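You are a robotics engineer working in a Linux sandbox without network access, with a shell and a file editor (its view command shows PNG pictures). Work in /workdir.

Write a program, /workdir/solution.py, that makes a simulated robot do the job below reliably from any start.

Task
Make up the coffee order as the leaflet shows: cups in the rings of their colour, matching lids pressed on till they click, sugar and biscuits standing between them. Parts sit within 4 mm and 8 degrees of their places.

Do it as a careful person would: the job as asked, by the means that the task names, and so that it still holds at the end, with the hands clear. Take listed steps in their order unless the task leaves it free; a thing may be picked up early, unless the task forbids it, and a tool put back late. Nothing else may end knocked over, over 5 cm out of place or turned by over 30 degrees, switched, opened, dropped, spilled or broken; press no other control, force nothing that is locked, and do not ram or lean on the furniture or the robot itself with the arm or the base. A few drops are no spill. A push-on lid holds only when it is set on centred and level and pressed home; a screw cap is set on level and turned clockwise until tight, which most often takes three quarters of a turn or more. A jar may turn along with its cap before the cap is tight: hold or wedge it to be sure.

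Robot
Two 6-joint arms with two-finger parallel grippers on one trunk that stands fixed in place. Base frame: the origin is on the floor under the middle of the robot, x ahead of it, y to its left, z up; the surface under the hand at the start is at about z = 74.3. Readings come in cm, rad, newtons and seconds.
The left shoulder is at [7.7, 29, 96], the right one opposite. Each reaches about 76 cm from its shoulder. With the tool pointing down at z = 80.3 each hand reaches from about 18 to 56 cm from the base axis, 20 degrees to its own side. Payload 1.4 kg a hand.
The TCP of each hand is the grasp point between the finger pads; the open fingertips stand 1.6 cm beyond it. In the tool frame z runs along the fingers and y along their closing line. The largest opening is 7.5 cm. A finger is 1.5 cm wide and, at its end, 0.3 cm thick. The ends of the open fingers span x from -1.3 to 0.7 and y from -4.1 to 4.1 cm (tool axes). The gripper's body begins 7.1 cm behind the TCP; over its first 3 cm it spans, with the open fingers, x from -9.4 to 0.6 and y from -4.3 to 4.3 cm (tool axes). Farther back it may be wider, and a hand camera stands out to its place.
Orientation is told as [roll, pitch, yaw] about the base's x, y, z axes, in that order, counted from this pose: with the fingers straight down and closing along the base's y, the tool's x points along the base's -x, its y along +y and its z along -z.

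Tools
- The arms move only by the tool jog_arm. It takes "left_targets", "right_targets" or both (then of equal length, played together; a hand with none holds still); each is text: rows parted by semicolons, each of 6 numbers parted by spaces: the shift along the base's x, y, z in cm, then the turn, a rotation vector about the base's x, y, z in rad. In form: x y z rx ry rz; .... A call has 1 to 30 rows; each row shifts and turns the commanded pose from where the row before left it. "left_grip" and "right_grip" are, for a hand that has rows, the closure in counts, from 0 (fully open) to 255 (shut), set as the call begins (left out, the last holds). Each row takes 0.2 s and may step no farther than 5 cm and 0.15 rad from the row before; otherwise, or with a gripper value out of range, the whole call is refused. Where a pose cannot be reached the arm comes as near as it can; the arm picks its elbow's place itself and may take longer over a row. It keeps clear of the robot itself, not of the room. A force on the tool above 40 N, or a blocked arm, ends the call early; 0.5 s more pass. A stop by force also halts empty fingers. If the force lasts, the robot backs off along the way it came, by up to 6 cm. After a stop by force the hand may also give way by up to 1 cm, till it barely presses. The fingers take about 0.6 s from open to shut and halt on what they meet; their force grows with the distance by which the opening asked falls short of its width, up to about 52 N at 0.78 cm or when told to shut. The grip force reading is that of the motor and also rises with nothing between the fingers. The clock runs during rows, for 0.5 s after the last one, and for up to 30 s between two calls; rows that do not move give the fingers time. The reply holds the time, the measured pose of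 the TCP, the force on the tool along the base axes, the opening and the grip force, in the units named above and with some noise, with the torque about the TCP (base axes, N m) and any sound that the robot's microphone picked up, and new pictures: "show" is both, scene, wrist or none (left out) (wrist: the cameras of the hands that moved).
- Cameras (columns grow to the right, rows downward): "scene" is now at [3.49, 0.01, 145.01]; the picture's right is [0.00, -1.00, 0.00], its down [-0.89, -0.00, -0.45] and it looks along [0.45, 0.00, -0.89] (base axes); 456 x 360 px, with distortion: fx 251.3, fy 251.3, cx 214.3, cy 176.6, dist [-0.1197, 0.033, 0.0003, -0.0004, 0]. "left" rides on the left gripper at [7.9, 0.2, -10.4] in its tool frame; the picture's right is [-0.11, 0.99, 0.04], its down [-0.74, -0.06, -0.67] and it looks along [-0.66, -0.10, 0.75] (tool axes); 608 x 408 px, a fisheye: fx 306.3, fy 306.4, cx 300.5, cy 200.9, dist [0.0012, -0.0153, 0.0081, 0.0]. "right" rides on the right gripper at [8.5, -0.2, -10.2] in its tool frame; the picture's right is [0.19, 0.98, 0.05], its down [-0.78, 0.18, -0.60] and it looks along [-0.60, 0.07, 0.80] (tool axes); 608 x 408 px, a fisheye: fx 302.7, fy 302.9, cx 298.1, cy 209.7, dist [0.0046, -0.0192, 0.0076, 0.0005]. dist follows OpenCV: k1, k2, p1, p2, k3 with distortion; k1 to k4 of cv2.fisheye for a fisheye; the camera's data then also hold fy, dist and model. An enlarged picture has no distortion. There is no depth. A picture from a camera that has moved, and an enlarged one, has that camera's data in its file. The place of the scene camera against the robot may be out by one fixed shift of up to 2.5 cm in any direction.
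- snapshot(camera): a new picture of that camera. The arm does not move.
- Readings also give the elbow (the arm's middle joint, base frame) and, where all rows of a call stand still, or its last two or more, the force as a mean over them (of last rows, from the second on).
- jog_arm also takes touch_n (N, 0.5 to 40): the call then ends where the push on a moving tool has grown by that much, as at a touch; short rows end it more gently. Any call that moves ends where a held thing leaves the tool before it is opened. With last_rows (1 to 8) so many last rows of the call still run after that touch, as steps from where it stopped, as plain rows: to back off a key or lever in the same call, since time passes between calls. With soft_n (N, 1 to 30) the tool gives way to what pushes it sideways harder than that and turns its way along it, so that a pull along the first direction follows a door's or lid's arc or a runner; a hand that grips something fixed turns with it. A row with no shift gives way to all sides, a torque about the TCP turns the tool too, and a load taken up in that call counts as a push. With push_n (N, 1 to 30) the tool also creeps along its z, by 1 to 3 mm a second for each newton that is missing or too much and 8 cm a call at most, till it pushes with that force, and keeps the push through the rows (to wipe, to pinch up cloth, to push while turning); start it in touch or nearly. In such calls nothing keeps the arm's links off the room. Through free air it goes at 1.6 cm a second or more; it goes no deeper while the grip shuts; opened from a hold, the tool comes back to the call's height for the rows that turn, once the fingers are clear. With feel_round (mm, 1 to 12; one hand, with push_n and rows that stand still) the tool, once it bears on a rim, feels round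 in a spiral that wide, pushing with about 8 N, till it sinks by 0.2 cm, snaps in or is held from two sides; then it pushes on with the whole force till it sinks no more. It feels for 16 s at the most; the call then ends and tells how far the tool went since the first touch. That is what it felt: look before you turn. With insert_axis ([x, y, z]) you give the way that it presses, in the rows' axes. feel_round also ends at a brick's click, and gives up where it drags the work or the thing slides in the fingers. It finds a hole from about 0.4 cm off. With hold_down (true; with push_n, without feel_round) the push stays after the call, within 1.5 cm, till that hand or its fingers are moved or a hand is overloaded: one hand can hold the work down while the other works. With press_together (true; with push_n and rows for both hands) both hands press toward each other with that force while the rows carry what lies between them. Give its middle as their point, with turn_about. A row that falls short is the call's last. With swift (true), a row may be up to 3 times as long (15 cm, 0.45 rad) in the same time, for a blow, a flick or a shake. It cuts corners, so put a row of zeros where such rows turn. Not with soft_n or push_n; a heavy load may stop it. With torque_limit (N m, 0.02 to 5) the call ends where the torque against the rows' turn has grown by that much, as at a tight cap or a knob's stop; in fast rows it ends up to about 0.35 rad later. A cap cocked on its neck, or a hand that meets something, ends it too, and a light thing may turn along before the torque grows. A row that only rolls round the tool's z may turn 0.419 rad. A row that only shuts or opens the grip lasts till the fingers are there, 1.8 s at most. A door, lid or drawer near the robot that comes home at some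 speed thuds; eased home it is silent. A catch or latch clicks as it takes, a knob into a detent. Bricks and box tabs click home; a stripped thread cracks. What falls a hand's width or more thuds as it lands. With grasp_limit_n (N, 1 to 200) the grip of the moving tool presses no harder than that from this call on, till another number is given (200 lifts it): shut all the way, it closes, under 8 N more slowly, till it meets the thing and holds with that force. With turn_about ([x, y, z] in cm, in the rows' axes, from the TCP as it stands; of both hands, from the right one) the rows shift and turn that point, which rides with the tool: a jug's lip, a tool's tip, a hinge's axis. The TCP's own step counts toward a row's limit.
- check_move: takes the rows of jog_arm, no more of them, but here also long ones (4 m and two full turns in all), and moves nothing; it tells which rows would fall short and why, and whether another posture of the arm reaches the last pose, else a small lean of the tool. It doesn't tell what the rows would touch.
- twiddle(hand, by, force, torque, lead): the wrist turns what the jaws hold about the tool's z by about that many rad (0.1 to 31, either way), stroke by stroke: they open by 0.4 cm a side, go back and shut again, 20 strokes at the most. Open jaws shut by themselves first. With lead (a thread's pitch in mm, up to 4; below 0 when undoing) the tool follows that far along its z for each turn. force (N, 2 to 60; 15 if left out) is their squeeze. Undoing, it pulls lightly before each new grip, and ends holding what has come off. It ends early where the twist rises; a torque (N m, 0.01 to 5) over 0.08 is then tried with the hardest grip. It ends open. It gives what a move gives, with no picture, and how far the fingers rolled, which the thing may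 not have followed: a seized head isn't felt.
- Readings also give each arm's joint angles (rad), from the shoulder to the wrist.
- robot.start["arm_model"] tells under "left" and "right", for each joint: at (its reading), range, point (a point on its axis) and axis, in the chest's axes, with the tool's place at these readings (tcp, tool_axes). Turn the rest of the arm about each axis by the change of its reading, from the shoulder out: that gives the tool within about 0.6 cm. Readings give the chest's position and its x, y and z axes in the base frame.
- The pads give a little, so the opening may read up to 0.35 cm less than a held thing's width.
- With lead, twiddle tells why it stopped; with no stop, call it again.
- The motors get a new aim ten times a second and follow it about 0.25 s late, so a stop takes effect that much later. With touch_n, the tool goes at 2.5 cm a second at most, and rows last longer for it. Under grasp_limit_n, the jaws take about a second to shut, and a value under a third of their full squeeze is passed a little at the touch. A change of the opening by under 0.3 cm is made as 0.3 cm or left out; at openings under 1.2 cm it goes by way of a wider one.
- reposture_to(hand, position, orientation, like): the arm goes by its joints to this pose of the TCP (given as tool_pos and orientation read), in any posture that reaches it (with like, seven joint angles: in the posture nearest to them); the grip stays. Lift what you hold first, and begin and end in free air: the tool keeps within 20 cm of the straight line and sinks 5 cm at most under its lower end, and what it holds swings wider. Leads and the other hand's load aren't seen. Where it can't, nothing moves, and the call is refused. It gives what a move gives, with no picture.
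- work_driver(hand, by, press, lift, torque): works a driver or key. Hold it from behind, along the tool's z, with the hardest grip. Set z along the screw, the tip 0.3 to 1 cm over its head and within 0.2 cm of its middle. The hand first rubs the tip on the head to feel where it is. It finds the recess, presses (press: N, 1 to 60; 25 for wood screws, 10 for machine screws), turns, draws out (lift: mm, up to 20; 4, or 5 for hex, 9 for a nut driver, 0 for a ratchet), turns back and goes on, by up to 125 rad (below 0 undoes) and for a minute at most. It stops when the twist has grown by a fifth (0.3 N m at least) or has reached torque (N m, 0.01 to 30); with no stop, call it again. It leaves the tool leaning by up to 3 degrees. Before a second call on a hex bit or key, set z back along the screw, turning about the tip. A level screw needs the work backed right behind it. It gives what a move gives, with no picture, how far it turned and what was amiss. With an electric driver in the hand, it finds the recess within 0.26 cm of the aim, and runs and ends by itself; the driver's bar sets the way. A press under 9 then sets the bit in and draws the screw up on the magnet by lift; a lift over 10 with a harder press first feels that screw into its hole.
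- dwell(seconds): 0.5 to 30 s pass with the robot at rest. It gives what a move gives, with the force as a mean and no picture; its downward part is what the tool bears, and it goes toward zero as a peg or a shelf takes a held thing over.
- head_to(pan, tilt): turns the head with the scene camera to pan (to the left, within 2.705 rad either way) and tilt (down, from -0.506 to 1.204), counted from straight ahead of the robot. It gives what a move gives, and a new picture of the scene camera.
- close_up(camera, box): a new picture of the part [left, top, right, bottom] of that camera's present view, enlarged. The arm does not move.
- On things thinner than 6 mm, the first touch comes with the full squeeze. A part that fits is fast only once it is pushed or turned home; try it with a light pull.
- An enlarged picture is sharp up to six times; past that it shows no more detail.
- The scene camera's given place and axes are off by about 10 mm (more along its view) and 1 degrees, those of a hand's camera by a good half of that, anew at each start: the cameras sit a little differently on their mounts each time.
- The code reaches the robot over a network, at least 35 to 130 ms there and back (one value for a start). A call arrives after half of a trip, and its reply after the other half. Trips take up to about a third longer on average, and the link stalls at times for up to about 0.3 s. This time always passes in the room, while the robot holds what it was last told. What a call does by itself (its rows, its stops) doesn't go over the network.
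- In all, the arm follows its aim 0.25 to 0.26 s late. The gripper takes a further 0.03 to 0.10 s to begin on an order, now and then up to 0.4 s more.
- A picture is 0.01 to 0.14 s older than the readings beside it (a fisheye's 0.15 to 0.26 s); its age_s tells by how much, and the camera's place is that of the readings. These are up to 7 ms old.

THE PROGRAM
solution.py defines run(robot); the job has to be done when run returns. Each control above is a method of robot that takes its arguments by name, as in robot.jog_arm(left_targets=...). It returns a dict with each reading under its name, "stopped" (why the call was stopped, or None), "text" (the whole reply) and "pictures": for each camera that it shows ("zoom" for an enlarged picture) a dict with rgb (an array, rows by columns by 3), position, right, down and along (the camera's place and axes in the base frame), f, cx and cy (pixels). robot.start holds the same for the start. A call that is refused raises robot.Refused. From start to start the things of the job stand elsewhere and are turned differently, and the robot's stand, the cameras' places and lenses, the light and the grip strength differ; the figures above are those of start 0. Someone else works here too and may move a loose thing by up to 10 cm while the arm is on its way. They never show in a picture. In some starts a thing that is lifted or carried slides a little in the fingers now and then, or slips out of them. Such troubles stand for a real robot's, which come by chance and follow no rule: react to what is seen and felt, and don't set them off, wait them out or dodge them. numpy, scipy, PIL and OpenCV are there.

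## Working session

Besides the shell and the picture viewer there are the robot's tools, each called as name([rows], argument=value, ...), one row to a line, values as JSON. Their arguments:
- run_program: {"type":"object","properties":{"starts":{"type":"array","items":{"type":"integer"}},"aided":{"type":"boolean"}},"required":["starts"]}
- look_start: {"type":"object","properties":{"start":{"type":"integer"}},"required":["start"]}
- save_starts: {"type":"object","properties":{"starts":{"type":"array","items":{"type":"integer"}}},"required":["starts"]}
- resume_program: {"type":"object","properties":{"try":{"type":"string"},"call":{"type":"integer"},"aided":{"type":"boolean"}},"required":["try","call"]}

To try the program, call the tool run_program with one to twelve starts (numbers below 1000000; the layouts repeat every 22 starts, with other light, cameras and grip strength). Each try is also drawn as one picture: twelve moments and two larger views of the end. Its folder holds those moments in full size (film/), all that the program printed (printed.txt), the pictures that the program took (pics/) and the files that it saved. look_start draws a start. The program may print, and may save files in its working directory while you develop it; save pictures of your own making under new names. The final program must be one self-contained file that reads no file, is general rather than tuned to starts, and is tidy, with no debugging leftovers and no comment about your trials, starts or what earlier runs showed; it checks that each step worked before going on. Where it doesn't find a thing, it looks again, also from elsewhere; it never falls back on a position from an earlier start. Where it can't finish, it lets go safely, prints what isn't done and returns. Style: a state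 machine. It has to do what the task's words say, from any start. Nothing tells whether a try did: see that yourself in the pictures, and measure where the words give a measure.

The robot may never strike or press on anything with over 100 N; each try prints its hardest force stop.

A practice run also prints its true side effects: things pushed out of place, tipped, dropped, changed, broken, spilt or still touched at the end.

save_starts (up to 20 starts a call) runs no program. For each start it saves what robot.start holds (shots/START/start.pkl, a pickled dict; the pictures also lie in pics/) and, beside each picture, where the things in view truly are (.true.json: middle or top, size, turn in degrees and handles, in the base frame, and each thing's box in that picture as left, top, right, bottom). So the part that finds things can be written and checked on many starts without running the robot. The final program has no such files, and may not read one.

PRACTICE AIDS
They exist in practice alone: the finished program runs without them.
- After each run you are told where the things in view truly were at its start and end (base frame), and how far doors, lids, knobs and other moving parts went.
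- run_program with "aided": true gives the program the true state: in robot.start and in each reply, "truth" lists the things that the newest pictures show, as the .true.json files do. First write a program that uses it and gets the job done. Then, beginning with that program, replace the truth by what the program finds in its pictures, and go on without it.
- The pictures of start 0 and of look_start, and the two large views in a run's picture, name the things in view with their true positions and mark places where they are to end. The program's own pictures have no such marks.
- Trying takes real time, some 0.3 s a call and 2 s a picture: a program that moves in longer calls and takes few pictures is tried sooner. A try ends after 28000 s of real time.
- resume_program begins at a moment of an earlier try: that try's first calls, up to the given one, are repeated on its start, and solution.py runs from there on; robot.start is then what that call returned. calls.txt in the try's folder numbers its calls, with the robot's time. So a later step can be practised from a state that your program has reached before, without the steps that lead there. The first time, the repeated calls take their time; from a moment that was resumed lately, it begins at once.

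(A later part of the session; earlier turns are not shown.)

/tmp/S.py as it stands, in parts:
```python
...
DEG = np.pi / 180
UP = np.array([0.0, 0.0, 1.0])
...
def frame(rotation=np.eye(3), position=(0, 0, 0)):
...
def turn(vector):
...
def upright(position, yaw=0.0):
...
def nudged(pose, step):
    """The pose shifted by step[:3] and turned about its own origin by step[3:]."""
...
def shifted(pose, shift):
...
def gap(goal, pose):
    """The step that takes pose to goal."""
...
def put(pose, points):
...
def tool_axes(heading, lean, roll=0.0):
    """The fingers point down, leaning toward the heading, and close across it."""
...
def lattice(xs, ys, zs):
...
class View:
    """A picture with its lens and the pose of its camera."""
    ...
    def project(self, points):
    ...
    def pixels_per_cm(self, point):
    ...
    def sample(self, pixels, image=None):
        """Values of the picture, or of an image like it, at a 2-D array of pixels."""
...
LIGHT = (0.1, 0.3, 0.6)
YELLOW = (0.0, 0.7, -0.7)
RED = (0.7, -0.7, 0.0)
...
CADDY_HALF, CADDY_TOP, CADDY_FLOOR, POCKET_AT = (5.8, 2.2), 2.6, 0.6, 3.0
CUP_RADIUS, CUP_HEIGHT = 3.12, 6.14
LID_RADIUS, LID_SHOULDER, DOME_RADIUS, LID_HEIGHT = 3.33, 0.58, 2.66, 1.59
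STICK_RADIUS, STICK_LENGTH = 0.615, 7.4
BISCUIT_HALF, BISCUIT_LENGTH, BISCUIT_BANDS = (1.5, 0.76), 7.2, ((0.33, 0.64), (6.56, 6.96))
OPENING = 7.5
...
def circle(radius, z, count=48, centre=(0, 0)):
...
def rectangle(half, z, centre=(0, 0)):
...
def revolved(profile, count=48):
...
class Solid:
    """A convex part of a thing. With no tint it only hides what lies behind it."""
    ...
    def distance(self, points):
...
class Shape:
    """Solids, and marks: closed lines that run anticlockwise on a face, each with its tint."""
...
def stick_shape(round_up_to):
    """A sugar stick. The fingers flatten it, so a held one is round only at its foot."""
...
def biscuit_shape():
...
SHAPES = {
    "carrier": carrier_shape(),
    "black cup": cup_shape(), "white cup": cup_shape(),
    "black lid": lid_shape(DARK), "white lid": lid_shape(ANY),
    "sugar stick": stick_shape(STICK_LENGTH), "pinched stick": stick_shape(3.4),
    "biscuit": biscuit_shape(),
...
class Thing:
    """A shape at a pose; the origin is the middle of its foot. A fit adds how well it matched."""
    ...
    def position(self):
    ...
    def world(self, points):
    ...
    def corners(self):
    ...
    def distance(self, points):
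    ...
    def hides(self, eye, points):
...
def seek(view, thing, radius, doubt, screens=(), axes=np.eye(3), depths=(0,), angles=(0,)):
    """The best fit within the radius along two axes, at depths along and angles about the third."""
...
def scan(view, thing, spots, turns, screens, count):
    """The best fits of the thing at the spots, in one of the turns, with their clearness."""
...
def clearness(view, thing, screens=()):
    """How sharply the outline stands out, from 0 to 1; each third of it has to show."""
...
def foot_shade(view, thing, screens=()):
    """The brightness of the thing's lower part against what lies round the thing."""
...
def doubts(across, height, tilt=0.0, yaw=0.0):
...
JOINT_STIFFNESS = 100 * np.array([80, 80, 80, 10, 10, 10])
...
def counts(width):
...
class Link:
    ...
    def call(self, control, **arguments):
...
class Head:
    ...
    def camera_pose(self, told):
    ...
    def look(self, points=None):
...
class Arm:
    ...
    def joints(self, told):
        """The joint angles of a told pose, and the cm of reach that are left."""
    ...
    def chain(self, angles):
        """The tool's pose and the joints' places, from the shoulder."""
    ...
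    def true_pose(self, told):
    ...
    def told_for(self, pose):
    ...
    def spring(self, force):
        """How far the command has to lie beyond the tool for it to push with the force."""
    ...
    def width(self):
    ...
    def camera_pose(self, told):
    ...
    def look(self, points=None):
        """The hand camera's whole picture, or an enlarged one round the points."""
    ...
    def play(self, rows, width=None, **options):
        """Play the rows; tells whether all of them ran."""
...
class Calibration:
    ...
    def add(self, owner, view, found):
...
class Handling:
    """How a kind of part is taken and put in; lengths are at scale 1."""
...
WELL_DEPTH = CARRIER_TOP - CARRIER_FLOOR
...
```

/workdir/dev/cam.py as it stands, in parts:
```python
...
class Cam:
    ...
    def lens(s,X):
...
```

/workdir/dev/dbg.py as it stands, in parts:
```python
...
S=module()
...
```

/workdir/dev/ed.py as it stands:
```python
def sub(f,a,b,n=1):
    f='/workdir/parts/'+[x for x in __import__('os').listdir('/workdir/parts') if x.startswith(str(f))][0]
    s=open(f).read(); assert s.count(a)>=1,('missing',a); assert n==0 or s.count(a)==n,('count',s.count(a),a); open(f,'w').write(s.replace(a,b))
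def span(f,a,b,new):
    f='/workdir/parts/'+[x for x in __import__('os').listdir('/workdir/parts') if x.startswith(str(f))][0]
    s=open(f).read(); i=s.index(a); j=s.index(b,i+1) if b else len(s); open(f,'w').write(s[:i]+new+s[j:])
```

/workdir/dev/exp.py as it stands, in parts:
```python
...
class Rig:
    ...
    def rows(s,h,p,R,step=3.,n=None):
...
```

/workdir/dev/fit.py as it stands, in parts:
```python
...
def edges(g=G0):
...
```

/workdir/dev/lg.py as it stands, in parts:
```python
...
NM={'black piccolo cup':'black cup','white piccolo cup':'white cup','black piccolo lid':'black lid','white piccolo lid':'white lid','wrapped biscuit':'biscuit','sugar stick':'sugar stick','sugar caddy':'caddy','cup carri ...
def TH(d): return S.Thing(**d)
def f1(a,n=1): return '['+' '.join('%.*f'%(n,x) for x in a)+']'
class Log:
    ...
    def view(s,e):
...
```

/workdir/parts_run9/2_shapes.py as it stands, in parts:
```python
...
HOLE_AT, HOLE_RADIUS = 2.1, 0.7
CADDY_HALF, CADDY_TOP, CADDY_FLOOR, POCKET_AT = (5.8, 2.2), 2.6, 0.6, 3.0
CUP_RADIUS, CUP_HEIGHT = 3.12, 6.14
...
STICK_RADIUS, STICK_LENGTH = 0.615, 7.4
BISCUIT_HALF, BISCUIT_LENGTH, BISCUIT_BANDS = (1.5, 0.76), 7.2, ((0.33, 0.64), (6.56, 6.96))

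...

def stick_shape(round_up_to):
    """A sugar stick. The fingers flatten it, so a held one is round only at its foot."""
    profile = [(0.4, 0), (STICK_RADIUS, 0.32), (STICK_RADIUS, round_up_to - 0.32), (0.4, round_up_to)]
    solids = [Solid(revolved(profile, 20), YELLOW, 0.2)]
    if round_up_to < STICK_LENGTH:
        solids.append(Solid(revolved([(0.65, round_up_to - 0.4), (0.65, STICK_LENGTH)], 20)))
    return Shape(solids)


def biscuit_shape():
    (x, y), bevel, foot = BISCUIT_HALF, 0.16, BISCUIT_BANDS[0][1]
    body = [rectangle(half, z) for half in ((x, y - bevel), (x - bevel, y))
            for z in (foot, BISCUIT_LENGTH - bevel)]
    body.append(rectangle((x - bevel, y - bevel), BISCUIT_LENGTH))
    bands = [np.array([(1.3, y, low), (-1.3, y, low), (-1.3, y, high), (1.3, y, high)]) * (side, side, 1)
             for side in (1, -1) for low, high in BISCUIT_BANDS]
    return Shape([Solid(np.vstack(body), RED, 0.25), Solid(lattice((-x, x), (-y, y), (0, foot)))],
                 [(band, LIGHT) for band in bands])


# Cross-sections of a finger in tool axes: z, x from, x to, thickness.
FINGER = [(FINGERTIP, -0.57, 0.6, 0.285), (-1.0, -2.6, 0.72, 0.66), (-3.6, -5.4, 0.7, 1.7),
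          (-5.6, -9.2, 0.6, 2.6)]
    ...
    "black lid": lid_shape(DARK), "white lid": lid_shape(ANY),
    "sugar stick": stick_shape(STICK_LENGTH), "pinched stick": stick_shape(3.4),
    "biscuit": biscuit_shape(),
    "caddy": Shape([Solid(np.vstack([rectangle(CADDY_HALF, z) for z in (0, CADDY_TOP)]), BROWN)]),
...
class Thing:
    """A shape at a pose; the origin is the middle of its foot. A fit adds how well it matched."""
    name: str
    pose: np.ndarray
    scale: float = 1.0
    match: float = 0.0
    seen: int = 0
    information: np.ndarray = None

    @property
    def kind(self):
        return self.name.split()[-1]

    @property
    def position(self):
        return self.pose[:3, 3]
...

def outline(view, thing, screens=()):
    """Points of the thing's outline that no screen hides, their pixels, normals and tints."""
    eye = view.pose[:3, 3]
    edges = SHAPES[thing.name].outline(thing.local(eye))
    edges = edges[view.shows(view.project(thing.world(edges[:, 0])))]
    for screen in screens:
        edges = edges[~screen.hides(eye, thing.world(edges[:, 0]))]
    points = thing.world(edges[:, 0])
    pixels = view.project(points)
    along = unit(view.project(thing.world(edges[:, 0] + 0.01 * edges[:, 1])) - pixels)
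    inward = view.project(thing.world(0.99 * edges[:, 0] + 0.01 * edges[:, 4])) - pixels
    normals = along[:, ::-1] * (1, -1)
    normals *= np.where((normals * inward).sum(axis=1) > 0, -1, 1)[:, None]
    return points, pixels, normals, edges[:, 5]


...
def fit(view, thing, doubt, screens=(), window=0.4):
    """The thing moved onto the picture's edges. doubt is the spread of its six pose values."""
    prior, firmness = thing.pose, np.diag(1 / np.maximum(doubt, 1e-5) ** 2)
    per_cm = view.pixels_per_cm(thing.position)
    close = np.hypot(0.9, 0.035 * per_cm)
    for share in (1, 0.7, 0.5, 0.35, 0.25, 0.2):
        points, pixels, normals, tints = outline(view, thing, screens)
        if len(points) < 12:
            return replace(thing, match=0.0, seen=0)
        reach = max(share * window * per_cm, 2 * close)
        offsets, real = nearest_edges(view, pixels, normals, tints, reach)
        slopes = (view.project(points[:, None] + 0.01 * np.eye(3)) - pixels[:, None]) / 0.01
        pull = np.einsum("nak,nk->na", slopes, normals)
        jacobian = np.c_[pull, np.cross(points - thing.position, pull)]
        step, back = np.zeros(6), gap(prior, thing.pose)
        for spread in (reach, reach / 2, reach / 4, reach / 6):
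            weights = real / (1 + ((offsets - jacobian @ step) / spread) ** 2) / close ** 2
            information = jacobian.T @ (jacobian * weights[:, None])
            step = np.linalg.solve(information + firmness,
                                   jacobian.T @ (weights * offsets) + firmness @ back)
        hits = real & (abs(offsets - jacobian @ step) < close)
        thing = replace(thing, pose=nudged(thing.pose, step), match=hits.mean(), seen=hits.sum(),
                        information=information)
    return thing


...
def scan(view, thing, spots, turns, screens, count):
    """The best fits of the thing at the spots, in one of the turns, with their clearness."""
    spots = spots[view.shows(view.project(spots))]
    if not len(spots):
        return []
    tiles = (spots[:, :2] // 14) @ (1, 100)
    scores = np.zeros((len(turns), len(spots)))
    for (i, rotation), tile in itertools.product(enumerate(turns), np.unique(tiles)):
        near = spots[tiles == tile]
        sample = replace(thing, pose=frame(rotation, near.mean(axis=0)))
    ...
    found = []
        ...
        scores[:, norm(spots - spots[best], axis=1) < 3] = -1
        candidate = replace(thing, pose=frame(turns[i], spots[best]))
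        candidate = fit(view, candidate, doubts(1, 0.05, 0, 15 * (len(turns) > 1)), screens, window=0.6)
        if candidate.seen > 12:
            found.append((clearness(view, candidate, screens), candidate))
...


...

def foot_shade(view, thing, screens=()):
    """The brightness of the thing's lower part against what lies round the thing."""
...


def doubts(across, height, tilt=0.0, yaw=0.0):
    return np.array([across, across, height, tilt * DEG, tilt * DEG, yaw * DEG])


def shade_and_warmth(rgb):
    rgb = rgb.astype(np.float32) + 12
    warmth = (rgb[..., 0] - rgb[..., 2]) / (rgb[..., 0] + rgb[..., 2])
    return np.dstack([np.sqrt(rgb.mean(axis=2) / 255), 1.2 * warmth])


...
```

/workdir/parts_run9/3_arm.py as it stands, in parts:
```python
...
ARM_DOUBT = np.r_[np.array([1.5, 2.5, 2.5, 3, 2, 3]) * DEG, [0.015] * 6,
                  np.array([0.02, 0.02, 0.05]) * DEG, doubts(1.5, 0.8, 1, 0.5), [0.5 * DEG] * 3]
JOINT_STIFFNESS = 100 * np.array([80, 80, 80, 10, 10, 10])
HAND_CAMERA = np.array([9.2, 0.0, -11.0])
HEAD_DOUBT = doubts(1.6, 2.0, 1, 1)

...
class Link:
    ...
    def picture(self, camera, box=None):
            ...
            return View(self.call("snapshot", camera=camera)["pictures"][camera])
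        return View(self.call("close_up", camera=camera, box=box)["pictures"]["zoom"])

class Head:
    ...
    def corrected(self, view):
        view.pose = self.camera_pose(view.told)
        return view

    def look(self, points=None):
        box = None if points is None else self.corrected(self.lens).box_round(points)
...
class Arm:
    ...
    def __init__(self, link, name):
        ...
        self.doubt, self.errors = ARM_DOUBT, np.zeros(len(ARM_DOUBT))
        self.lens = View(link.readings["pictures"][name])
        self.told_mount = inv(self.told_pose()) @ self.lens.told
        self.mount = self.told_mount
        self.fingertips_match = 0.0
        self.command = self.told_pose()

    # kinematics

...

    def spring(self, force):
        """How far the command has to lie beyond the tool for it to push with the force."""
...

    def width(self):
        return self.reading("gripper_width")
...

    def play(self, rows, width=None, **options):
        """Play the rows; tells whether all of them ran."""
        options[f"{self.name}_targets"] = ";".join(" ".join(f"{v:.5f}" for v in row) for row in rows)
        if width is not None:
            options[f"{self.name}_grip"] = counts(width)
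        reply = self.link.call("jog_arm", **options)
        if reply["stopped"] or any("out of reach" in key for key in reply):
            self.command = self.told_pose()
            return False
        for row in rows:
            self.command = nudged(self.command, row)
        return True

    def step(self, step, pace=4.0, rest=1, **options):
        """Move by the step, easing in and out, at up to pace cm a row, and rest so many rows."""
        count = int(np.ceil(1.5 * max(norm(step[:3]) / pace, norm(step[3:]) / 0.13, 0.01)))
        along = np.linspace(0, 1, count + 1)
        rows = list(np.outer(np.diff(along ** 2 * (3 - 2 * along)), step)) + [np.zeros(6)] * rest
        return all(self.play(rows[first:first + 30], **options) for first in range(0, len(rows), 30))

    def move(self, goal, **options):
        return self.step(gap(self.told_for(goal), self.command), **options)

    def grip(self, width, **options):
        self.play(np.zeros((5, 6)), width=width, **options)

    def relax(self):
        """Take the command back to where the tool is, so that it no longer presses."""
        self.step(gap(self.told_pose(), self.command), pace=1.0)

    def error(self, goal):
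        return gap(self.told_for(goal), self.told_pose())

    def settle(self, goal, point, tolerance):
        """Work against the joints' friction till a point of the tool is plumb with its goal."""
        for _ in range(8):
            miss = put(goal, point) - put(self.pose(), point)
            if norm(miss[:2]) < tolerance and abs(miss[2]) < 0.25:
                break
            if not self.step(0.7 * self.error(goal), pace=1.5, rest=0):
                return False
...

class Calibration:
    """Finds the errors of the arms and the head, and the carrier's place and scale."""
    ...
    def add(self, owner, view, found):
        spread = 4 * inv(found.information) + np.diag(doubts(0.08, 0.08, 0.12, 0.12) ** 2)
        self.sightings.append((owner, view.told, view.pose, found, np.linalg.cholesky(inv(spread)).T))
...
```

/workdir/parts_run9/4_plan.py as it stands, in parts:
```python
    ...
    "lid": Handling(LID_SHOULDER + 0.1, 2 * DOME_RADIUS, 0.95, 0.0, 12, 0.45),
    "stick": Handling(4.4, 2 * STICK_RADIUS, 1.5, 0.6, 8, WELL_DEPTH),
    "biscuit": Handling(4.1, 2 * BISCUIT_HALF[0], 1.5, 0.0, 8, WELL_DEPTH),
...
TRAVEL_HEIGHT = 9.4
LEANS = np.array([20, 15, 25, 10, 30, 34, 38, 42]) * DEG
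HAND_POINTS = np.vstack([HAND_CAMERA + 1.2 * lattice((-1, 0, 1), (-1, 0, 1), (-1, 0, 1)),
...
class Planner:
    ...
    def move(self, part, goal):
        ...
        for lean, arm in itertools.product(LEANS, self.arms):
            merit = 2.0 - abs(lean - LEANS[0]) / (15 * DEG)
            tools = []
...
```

```bash
cd /workdir/dev && export OMP_NUM_THREADS=1 && python3 - <<'E'
from ed import *
sub(2,"CADDY_HALF, CADDY_TOP, CADDY_FLOOR, POCKET_AT = (5.8, 2.2), 2.6, 0.6, 3.0","CADDY_HALF, CADDY_TOP, CADDY_FLOOR, POCKET_AT = (5.8, 2.2), 2.6, 0.5, 3.0")
sub(2,"BISCUIT_HALF, BISCUIT_LENGTH, BISCUIT_BANDS = (1.5, 0.76), 7.2, ((0.33, 0.64), (6.56, 6.96))",
      "BISCUIT_HALF, BISCUIT_LENGTH, BISCUIT_BANDS = (1.505, 0.8), 7.28, ((0.19, 0.5), (6.78, 7.184))")
span(2,"def stick_shape","def biscuit_shape",'''def stick_shape():
    profile = [(0.4, 0), (STICK_RADIUS, 0.32), (STICK_RADIUS, STICK_LENGTH - 0.32),
               (0.4, STICK_LENGTH)]
    return Shape([Solid(revolved(profile, 20), YELLOW, 0.2)])


''')
span(2,"def biscuit_shape","# Cross-sections",'''def biscuit_shape():
    (x, y), bevel, foot = BISCUIT_HALF, 0.15, BISCUIT_BANDS[0][1]
    body = [rectangle(half, z) for half in ((x, y - bevel), (x - bevel, y))
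            for z in (foot, BISCUIT_LENGTH - bevel)]
    body.append(rectangle((x - bevel, y - bevel), BISCUIT_LENGTH))
    seam = lattice((-x, x), (-y, y), (0, foot))
    bands = [np.array([(1.3, y, low), (-1.3, y, low), (-1.3, y, high), (1.3, y, high)])
             for low, high in BISCUIT_BANDS]
    return Shape([Solid(np.vstack(body), RED, 0.25), Solid(seam)],
                 [(band * (side, side, 1), LIGHT) for band in bands for side in (1, -1)])


''')
sub(2,'''    "sugar stick": stick_shape(STICK_LENGTH), "pinched stick": stick_shape(3.4),
    "biscuit": biscuit_shape(),''','''    "sugar stick": stick_shape(), "biscuit": biscuit_shape(),''')
sub(2,"    information: np.ndarray = None","    doubt: np.ndarray = None")
sub(2,'''    """The thing moved onto the picture's edges. doubt is the spread of its six pose values."""
    prior, firmness = thing.pose, np.diag(1 / np.maximum(doubt, 1e-5) ** 2)''','''    """The thing moved onto the picture's edges, as far as the doubt about its pose allows."""
    prior, firmness = thing.pose, inv(doubt)''')
sub(2,"                        information=information)","                        doubt=inv(information + firmness))")
span(2,"def doubts(","def shade_and_warmth","")
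sub(2,'''def outline(view, thing, screens=()):''','''def doubts(across, height, tilt=0.0, yaw=0.0):
    """The covariance of a pose that is uncertain by so many cm and degrees."""
    spread = [across, across, height, tilt * DEG, tilt * DEG, yaw * DEG]
    return np.diag(np.maximum(spread, 1e-5) ** 2)


def outline(view, thing, screens=()):''')
sub(3,"np.array([0.02, 0.02, 0.05]) * DEG, doubts(1.5, 0.8, 1, 0.5), [0.5 * DEG] * 3]","np.array([0.02, 0.02, 0.05]) * DEG, 1.5, 1.5, 0.8, DEG, DEG, [0.5 * DEG] * 4]")
sub(3,"HEAD_DOUBT = doubts(1.6, 2.0, 1, 1)","HEAD_DOUBT = np.array([1.6, 1.6, 2.0, DEG, DEG, DEG])")
sub(3,"spread = 4 * inv(found.information) + np.diag(doubts(0.08, 0.08, 0.12, 0.12) ** 2)","spread = 4 * found.doubt + doubts(0.08, 0.08, 0.12, 0.12)")
E
cat t33.py; cat t9.py | head -40
```

```text
from hc import *
A=[c for c in cases(R9) if not c['pecked']]
ims=[]
for nm in ('black cup','white cup','black lid','white lid'):
    for st in ('approach','grasp','aim','release'):
        R=[]; done=set()
        for c in A:
            if c['prior']['name']==nm and c['state']==st and (c['run'],c['item']) not in done:
                done.add((c['run'],c['item'])); v,t,sc=load(c)
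                if st=='approach':
                    if c['result']['match']<.45: continue
                    t=TH(c['result'])
                f=S.fit(v,t,S.doubts(.3,.3,.2),sc,window=.5); f=S.fit(v,f,S.doubts(.3,.3,5),sc,window=.3)
                Q=S.turn([0,0,S.bearing(f.position-v.pose[:3,3])]); g=S.gap(f.pose,t.pose); R.append(np.r_[g[:3]@Q,np.degrees(g[3:]@Q)[:2],f.match])
                if st=='aim' and (f.match<.8 or abs(R[-1][4])>1.5) and len(ims)<10: ims.append(draw(v,[f],sc,crop=1.15,size=310,txt=f1(R[-1][3:],2)))
        R=np.array(R); m=np.median(R,0); print(nm,st,len(R),'med',f1(m,2),'mad',f1(1.48*np.median(abs(R-m),0),2),'max',f1(abs(R-m).max(0),2))
mont(ims,'/workdir/v/a.png',5)
from dbg import *
D=pickle.load(open('/tmp/cal.pkl','rb'))
NM={'black piccolo cup':'black cup','white piccolo cup':'white cup','black piccolo lid':'black lid','white piccolo lid':'white lid','wrapped biscuit':'biscuit','sugar stick':'sugar stick','sugar caddy':'caddy'}
def true_things(T,car):
    t0=[t for t in T if t['name']=='cup carrier'][0]; M=S.upright(car.position)@S.inv(S.upright([*t0['centre'][:2],t0['foot_top_z'][0]])); o=[]
    for t in T:
        if t['name'] in NM:
            z=t0['foot_top_z'][0]+(.6*car.scale if NM[t['name']] in('biscuit','sugar stick') else 0)
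            o.append(S.Thing(NM[t['name']],M@S.upright([*t['centre'][:2],z],t.get('yaw',0)*S.DEG),car.scale))
    return o
def cases():
    C={}
    for s,(V,car,T) in D.items():
        car=S.replace(car,scale=(T[0]['size'][0]+T[0]['size'][1])/42.4)
        for h in('left','right'):
            for v,parts,_ in V[h]:
                for t in true_things(T,car):
                    if S.norm((t.position-parts[2].position)[:2])<4.5 and not(s==3 and t.name=='black cup'):
                        sc=parts+[x for x in true_things(T,car) if S.norm(x.position-t.position)>.1]
                        f=S.seek(v,t,1.2,S.doubts(1,.4,0,5),sc); C.setdefault(t.kind,[]).append([v,f,sc]); f.true=t
    return C
if __name__=='__main__':
    C=cases(); ims=[]
    for k,c in C.items():
        print(k,[('%.2f'%f.match,(f.position-f.true.position).round(2).tolist()) for v,f,sc in c])
        ims+=[draw(v,[f],sc,crop=1.2) for v,f,sc in c[:3 if k!='caddy' else 1]]
    mont(ims[:12],'/workdir/v/a.png',4)
```

```bash
cd /workdir/dev && export OMP_NUM_THREADS=1 && cat > sv.py <<'E'
from lg import *
import os
def surveys(runs):
    """(run, call, views, carrier, seated things, true loose things)"""
    out=[]
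    for r in runs:
        f='/tmp/sv_%s.pkl'%r.replace(':','_')
        if not os.path.exists(f):
            g=Log(r); C=[]; cur=None
            for e in g.L:
                if e[0]=='state':
                    if cur and cur['views']: C.append(cur)
                    cur=dict(run=r,call=e[1],views={},truth=[],screens=None) if e[2]=='survey' else None
                elif cur and e[0]=='scan':
                    cur['views'][e[1]]=(g.V[e[1]][1],e[2])
                    if cur['screens'] is None: cur['screens']=e[4]
                elif cur and e[0]=='call' and e[2]=='close_up': cur['truth']+=e[4].get('truth',[])
            pickle.dump(C,open(f,'wb'))
        out+=pickle.load(open(f,'rb'))
    return out
def load(c):
    V=[]
    for p,pose in c['views'].values(): v=S.View(p); v.pose=pose; V.append(v)
    sc=[TH(t) for t in c['screens']]; car=sc[0]
    t0=[t for t in c['truth'] if t['name']=='cup carrier'][0]; M=S.upright(car.position)@S.inv(S.upright([*t0['centre'][:2],t0['foot_top_z'][0]])); T={}
    for t in c['truth']:
        if t['name'] in NM and t is not t0 and 'carrier' not in t['name']:
            p=S.put(M,t['centre'])
            if car.distance(np.r_[p[:2],car.position[2]+1])>0: T[tuple(t['centre'])]=(NM[t['name']],p)
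    return V,car,sc[1:],list(T.values())
R9=['9:%d'%s for s in (0,1,2,3,5,7,8,9)]
E
cat > t34.py <<'E'
from sv import *
import time
t0=time.time(); rows=[]
A=surveys(R9)
for c in A:
    V,car,seated,T=load(c)
    if not any('lid' in n or 'cup' in n for n,p in T) or len(seated)%2: continue
    things=[car]+seated
    spots=S.lattice(np.arange(18,70,.5),np.arange(-56,56,.5),(car.position[2],)); spots=spots[car.distance(spots+.3*S.UP)>1.5]
    for nm in ("black cup","black lid","white cup","white lid"):
        for v in V:
            for sc,t in S.scan(v,S.Thing(nm,np.eye(4),car.scale),spots,[np.eye(3)],things,5):
                t2=S.seek(v,t,.8,S.doubts(1,.05),things); s2=S.clearness(v,t2,things) if t2.seen>12 else 0
                if max(sc,s2)<.2: continue
                d,n=min((S.norm(p[:2]-t2.position[:2]),n) for n,p in T)
                top=t2.world(np.vstack([S.circle(r,S.SHAPES[nm].corners[:,2].max()-(.5 if 'cup' in nm else 0),12) for r in (.6,1.2,1.8)]))
                col=v.sample(v.project(top)[None])[0]; g=col.mean(1)
                rows.append((nm,n==nm and d<.7,n if d<3 else '-',sc,s2,S.foot_shade(v,t2,things),np.subtract(*np.quantile(g,[.9,.1])),np.median(col,0),t2.position[:2],c['run'],c['call']))
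print(time.time()-t0); pickle.dump(rows,open('/tmp/t34.pkl','wb'))
for nm in ("black cup","black lid","white cup","white lid"):
    G=[r for r in rows if r[0]==nm and r[1]]; q=lambda i:f1(np.quantile([r[i] for r in G],[0,.05,.5,.95,1]),2)
    print(nm,len(G),'old',q(3),'new',q(4),'shade',q(5),'range',q(6))
    seen=set()
    for r in sorted([r for r in rows if r[0]==nm and not r[1] and (r[5]<(.3 if 'cup' in nm else .6))==('black' in nm)],key=lambda r:-r[4]):
        k=(r[9],tuple((r[8]/3).round()))
        if k in seen or len(seen)>9: continue
        seen.add(k); print('   ',r[2],'%.2f %.2f sh%.2f rg%.0f'%r[3:7],f1(r[7],0),f1(r[8]),r[9],r[10])
E
python3 t34.py
```

```text
49.57804274559021
black cup 34 old [0.30 0.33 0.73 0.92 0.94] new [0.49 0.57 0.74 0.92 0.94] shade [0.03 0.03 0.05 0.09 0.10] range [17.16 18.38 22.95 30.46 32.86]
    - 0.47 0.53 sh0.28 rg114 [172 167 174] [66.6 -7.9] 9:7 315
    - 0.42 0.41 sh0.25 rg77 [63 58 62] [65.0 -2.6] 9:9 201
    - 0.28 0.40 sh0.23 rg53 [75 61 51] [70.6 -2.8] 9:1 203
    - 0.26 0.35 sh0.23 rg52 [83 64 51] [70.5 -2.7] 9:1 117
    - 0.24 0.24 sh0.22 rg54 [74 53 39] [21.6 -31.0] 9:3 283
black lid 70 old [0.89 0.90 0.99 1.00 1.00] new [0.89 0.91 0.99 1.00 1.00] shade [0.04 0.05 0.13 0.28 0.32] range [7.28 7.78 11.92 20.93 23.06]
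    biscuit 0.36 0.39 sh0.38 rg25 [54 31 8] [56.4 27.6] 9:2 210
    - 0.35 0.37 sh0.32 rg61 [47 45 47] [67.4 -7.1] 9:7 315
    biscuit 0.34 0.35 sh0.36 rg81 [123 56 34] [57.0 29.8] 9:8 37
    biscuit 0.35 0.34 sh0.48 rg77 [99 50 22] [58.6 -23.3] 9:5 218
    biscuit 0.30 0.34 sh0.48 rg19 [68 33 14] [57.6 31.3] 9:1 203
    sugar stick 0.24 0.33 sh0.35 rg59 [81 56 29] [54.4 32.9] 9:2 117
    biscuit 0.33 0.32 sh0.44 rg85 [112 58 30] [52.9 25.1] 9:7 224
    - 0.33 0.32 sh0.39 rg48 [147 151 145] [66.4 10.1] 9:2 210
    sugar stick 0.31 0.31 sh0.50 rg51 [117 71 45] [53.2 -26.7] 9:9 201
    biscuit 0.22 0.31 sh0.34 rg89 [102 53 29] [53.3 18.8] 9:9 116
white cup 18 old [0.46 0.51 0.84 0.92 0.94] new [0.52 0.67 0.84 0.92 0.94] shade [0.56 0.58 0.78 0.95 1.05] range [15.33 15.67 19.54 25.66 28.13]
    black lid 0.66 0.66 sh0.55 rg21 [59 64 66] [21.6 10.4] 9:0 540
    biscuit 0.48 0.47 sh0.34 rg93 [144 70 45] [62.9 -12.7] 9:2 35
    biscuit 0.48 0.45 sh0.54 rg101 [167 82 65] [60.6 -9.1] 9:1 279
    biscuit 0.45 0.45 sh0.72 rg94 [159 83 61] [60.9 -11.7] 9:1 279
    - 0.44 0.45 sh1.97 rg122 [109 90 58] [69.1 3.0] 9:2 200
    - 0.44 0.45 sh1.76 rg118 [144 127 122] [57.9 -1.5] 9:7 224
    - 0.44 0.44 sh0.92 rg5 [166 157 166] [69.4 -12.8] 9:3 116
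    - 0.31 0.43 sh0.58 rg121 [170 176 173] [67.1 2.9] 9:2 200
    biscuit 0.35 0.42 sh0.58 rg96 [155 91 81] [64.9 25.5] 9:3 116
    - 0.32 0.42 sh1.86 rg118 [174 154 145] [67.1 1.8] 9:1 117
white lid 49 old [0.65 0.68 0.76 0.87 0.88] new [0.60 0.67 0.76 0.87 0.88] shade [0.95 0.96 1.37 1.59 1.69] range [4.36 6.87 10.91 25.33 27.67]
    - 0.97 0.97 sh1.65 rg68 [182 182 156] [43.2 -15.2] 9:2 35
    white cup 0.96 0.96 sh1.64 rg38 [195 189 181] [31.8 -18.7] 9:7 36
    - 0.88 0.90 sh1.05 rg40 [169 147 119] [48.6 26.8] 9:8 136
    - 0.45 0.90 sh1.43 rg91 [246 220 186] [43.7 -20.1] 9:5 36
    - 0.89 0.89 sh1.57 rg57 [231 237 218] [32.8 -23.1] 9:0 36
    white cup 0.75 0.88 sh1.59 rg37 [230 210 195] [34.6 -17.0] 9:3 35
    - 0.84 0.86 sh1.51 rg42 [201 164 131] [64.5 17.9] 9:3 35
    white cup 0.86 0.86 sh1.78 rg45 [208 181 159] [33.6 -16.3] 9:1 36
    - 0.84 0.85 sh1.44 rg35 [192 176 178] [47.3 -19.6] 9:9 36
    - 0.79 0.85 sh1.50 rg41 [205 177 153] [41.5 -19.2] 9:1 36
```

```bash
cd /workdir/dev && export OMP_NUM_THREADS=1 && python3 - <<'E'
from ed import *
span(2,'''        candidate = replace(thing, pose=frame(turns[i], spots[best]))''','''        if candidate.seen > 12''','''        candidate = seek(view, replace(thing, pose=frame(turns[i], spots[best])), 0.8,
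                         doubts(1, 0.05, 0, 15 * (len(turns) > 1)), screens)
''')
span(2,"def foot_shade","def shade_and_warmth",'''def looks_right(view, thing, screens=()):
    """Whether a cup or lid is as dark as its name says, and its top as plain as it should be."""
    points, pixels, normals, _ = outline(view, thing, screens)
    steps = normals * view.pixels_per_cm(thing.position)
    inside, outside = view.sample(np.array([pixels - 0.3 * steps, pixels + 1.2 * steps])).mean(2)
    shade = np.median(inside[points[:, 2] <= np.quantile(points[:, 2], 0.25)]) / np.median(outside)
    top, black = (CUP_HEIGHT - 0.5, 0.3) if thing.kind == "cup" else (LID_HEIGHT, 0.6)
    disc = thing.world(revolved([(0.6, top), (1.2, top), (1.8, top)], 12))
    for screen in screens:
        disc = disc[~screen.hides(view.pose[:3, 3], disc)]
    if len(disc) < 6 or (shade < black) != ("black" in thing.name):
        return False
    return np.ptp(np.quantile(view.sample(view.project(disc)[None]).mean(2), (0.1, 0.9))) < 50


''')

# ---- arm
sub(3,'''HAND_CAMERA = np''','''# How far the command of a joint may lead it to either side before the joint follows.
JOINT_PLAY = 0.001 * np.array([4, 5, 3, 4.5, 3.5, 2.5])
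HAND_CAMERA = np''')
span(3,'''        self.lens = View(link.readings["pictures"][name])''','''    # kinematics''','''        self.lens = View(link.readings["pictures"][name])
        self.told = self.command = self.read_pose()
        self.lead = np.zeros(6)
        self.mount = self.told_mount = inv(self.told) @ self.lens.told
        self.fingertips_match = 0.0

''')
span(3,'''    def spring(self, force):''','''    def width(self):''','''    def slopes(self):
        """For each joint, the step that the tool makes for a rad of its turn."""
        angles, _ = self.joints(self.told)
        pose, _ = self.chain(angles)
        return np.array([gap(self.chain(angles + row)[0], pose) for row in 1e-4 * np.eye(6)]) / 1e-4

    # senses

    def reading(self, what):
        return self.link.readings[f"{self.name}_{what}"]

    def read_pose(self):
        roll, pitch, yaw = self.reading("orientation")
        return frame(tool_axes(yaw, -pitch, roll), self.reading("tool_pos"))

    def pose(self):
        return self.true_pose(self.told)

''')
sub(3,'''        view.pose = self.camera_pose(view.told)
        return view

    def parts''','''        view.pose, self.told = self.camera_pose(view.told), view.told @ inv(self.told_mount)
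        return view

    def look_at(self, thing, margin):
        corners = thing.corners()[::2, None] + margin * lattice((-1, 1), (-1, 1), (-1, 0.5))
        return self.look(corners.reshape(-1, 3))

    def parts''')
span(3,'''    def play(self, rows''','''class Calibration''','''    def play(self, rows, width=None, **options):
        """Play the rows; tells whether all of them ran."""
        options[f"{self.name}_targets"] = ";".join(" ".join(f"{value:.5f}" for value in row)
                                                   for row in rows)
        if width is not None:
            options[f"{self.name}_grip"] = counts(width)
        stopped = self.link.call("jog_arm", **options)["stopped"]
        self.told = self.read_pose()
        for row in rows:
            before, self.command = self.command, nudged(self.command, row)
            turns = self.joints(self.command)[0] - self.joints(before)[0]
            self.lead = np.clip(self.lead + turns, -JOINT_PLAY, JOINT_PLAY)
        if stopped:
            self.command, self.lead = self.told, np.zeros(6)
        return not stopped

    def step(self, step, pace=4.0, rest=2, **options):
        """Move by the step, easing in and out, at up to pace cm a row, and rest so many rows."""
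        count = int(np.ceil(1.5 * max(norm(step[:3]) / pace, norm(step[3:]) / 0.13, 0.01)))
        along = np.linspace(0, 1, count + 1)
        rows = list(np.outer(np.diff(along ** 2 * (3 - 2 * along)), step)) + [np.zeros(6)] * rest
        return all(self.play(rows[i:i + 30], **options) for i in range(0, len(rows), 30))

    def move(self, goal, **options):
        """A long move, good to about a cm."""
        return self.step(gap(self.told_for(goal), self.command), **options)

    def edge_to(self, goal):
        """A short and exact move: each joint that turns back is also taken through its play."""
        told = self.told_for(goal)
        turns = self.joints(told)[0] - self.joints(self.told)[0]
        through = (np.sign(turns) * JOINT_PLAY - self.lead) * np.clip(abs(turns) / 0.0015, 0, 1)
        return self.step(gap(told, self.told) + through @ self.slopes(), pace=1.2)

    def edge_by(self, shift):
        return self.edge_to(shifted(self.pose(), shift))

    def lower(self, depth, stride, give):
        """Go straight down by the depth, or till held back by the give; tells the depth left."""
        bottom, ordered = self.pose()[2, 3] - depth, depth
        while depth > 0.06 and depth - ordered < give:
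            down = np.clip(depth, 0.15, stride)
            ordered = ordered - down if self.edge_by(-down * UP) else -np.inf
            depth = self.pose()[2, 3] - bottom
        return depth

    def press(self, most):
        """Press straight down ever harder, up to so many N or till something snaps."""
        snaps = self.link.snaps
        for force in np.arange(6, most + 1, 3.5):
            felt, slopes = np.array(self.reading("ft_force")), self.slopes()
            more = np.r_[np.clip(0.4 * felt[:2], -1, 1), -np.clip(force - felt[2], 2.5, 4.5)]
            bend = (slopes[:, :3] @ more / JOINT_STIFFNESS) @ slopes
            if not self.step(bend, pace=1.0) or self.link.snaps > snaps:
                break

    def relax(self):
        """Take the command back to where the tool is, so that it no longer presses."""
        self.step(gap(self.told, self.command), pace=1.0)

    def grip(self, width, **options):
        for _ in range(3):
            if self.play(np.zeros((5, 6)), width=width, **options):
                break

    def park(self):
        """Go aside, out of the head's view of the table, with the hand camera turned to it."""
        aside = frame(tool_axes(-0.5 * self.side, 10 * DEG), (20, 48 * self.side, 100))
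        for _ in range(3):
            if norm(gap(aside, self.pose())) > 3:
                self.move(aside, width=OPENING)
                self.command = self.told


''')
sub(4,"LEANS = np.array([20, 15, 25, 10, 30, 34, 38, 42]) * DEG","LEANS = np.array([20, 15, 25, 10, 30, 34, 38, 42, 46, 50, 54]) * DEG")
sub(4,"(15 * DEG)","(25 * DEG)")
sub(4,"Handling(4.4, 2 * STICK_RADIUS, 1.5, 0.6, 8, WELL_DEPTH)","Handling(4.4, 2 * STICK_RADIUS, 1.5, 1.02, 200, WELL_DEPTH)")
E
cat t31.py t32.py | head -70
```

```text
from lg import *
for r in ['9:%d'%s for s in (0,1,2,3,5,7,8,9)]:
  g=Log(r); o=r
  for h in ('left','right'):
    class F: start=g.start
    a=S.Arm(S.Link(F),h); cmd=tool(g.start,h); s=np.zeros(6); D=[]; J=lambda p:a.joints(p)[0]
    for e in g.L:
        if e[0]=='call' and h+'_targets' in e[3]:
            if e[4]['stopped'] or any('out of reach' in k for k in e[4]): break
            c0=cmd
            for q in np.array([[float(x) for x in q.split()] for q in e[3][h+'_targets'].split(';')]):
                n=S.nudged(cmd,q); s=np.clip(s+J(n)-J(cmd),-.02,.02); cmd=n
            if e[4][h+'_ft_force'][2]<3: D.append([s*(abs(J(cmd)-J(c0))>.01),J(cmd)-J(tool(e[4],h))])
    D=np.array(D)*1000
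    up=[np.median(D[D[:,0,j]>19,1,j]) for j in range(6)]; dn=[np.median(D[D[:,0,j]<-19,1,j]) for j in range(6)]
    o+='  half %s mid %s'%(f1((np.array(up)-dn)/2),f1((np.array(up)+dn)/2,0))
  print(o)
from hc import *
A=[c for c in cases(['10:0','10:3','10:4','10:1']) if 'stick' in c['prior']['name'] and not c['pecked'] and (c['run'],c['item']) not in(('10:3',0),('10:1',1))]
ims=[]
for c in A:
    if c['state']=='grasp' or c['state']=='aim' and c['run'] in('10:0',):
        v,t,sc=load(c); f=S.fit(v,t,S.doubts(.15,.1,.3),sc); ims.append(draw(v,[f],sc,crop=1.1,size=310,txt=c['run']+' %.2f '%f.match+f1(f.position-t.position,2)))
mont(ims,'/workdir/v/a.png',5)
```

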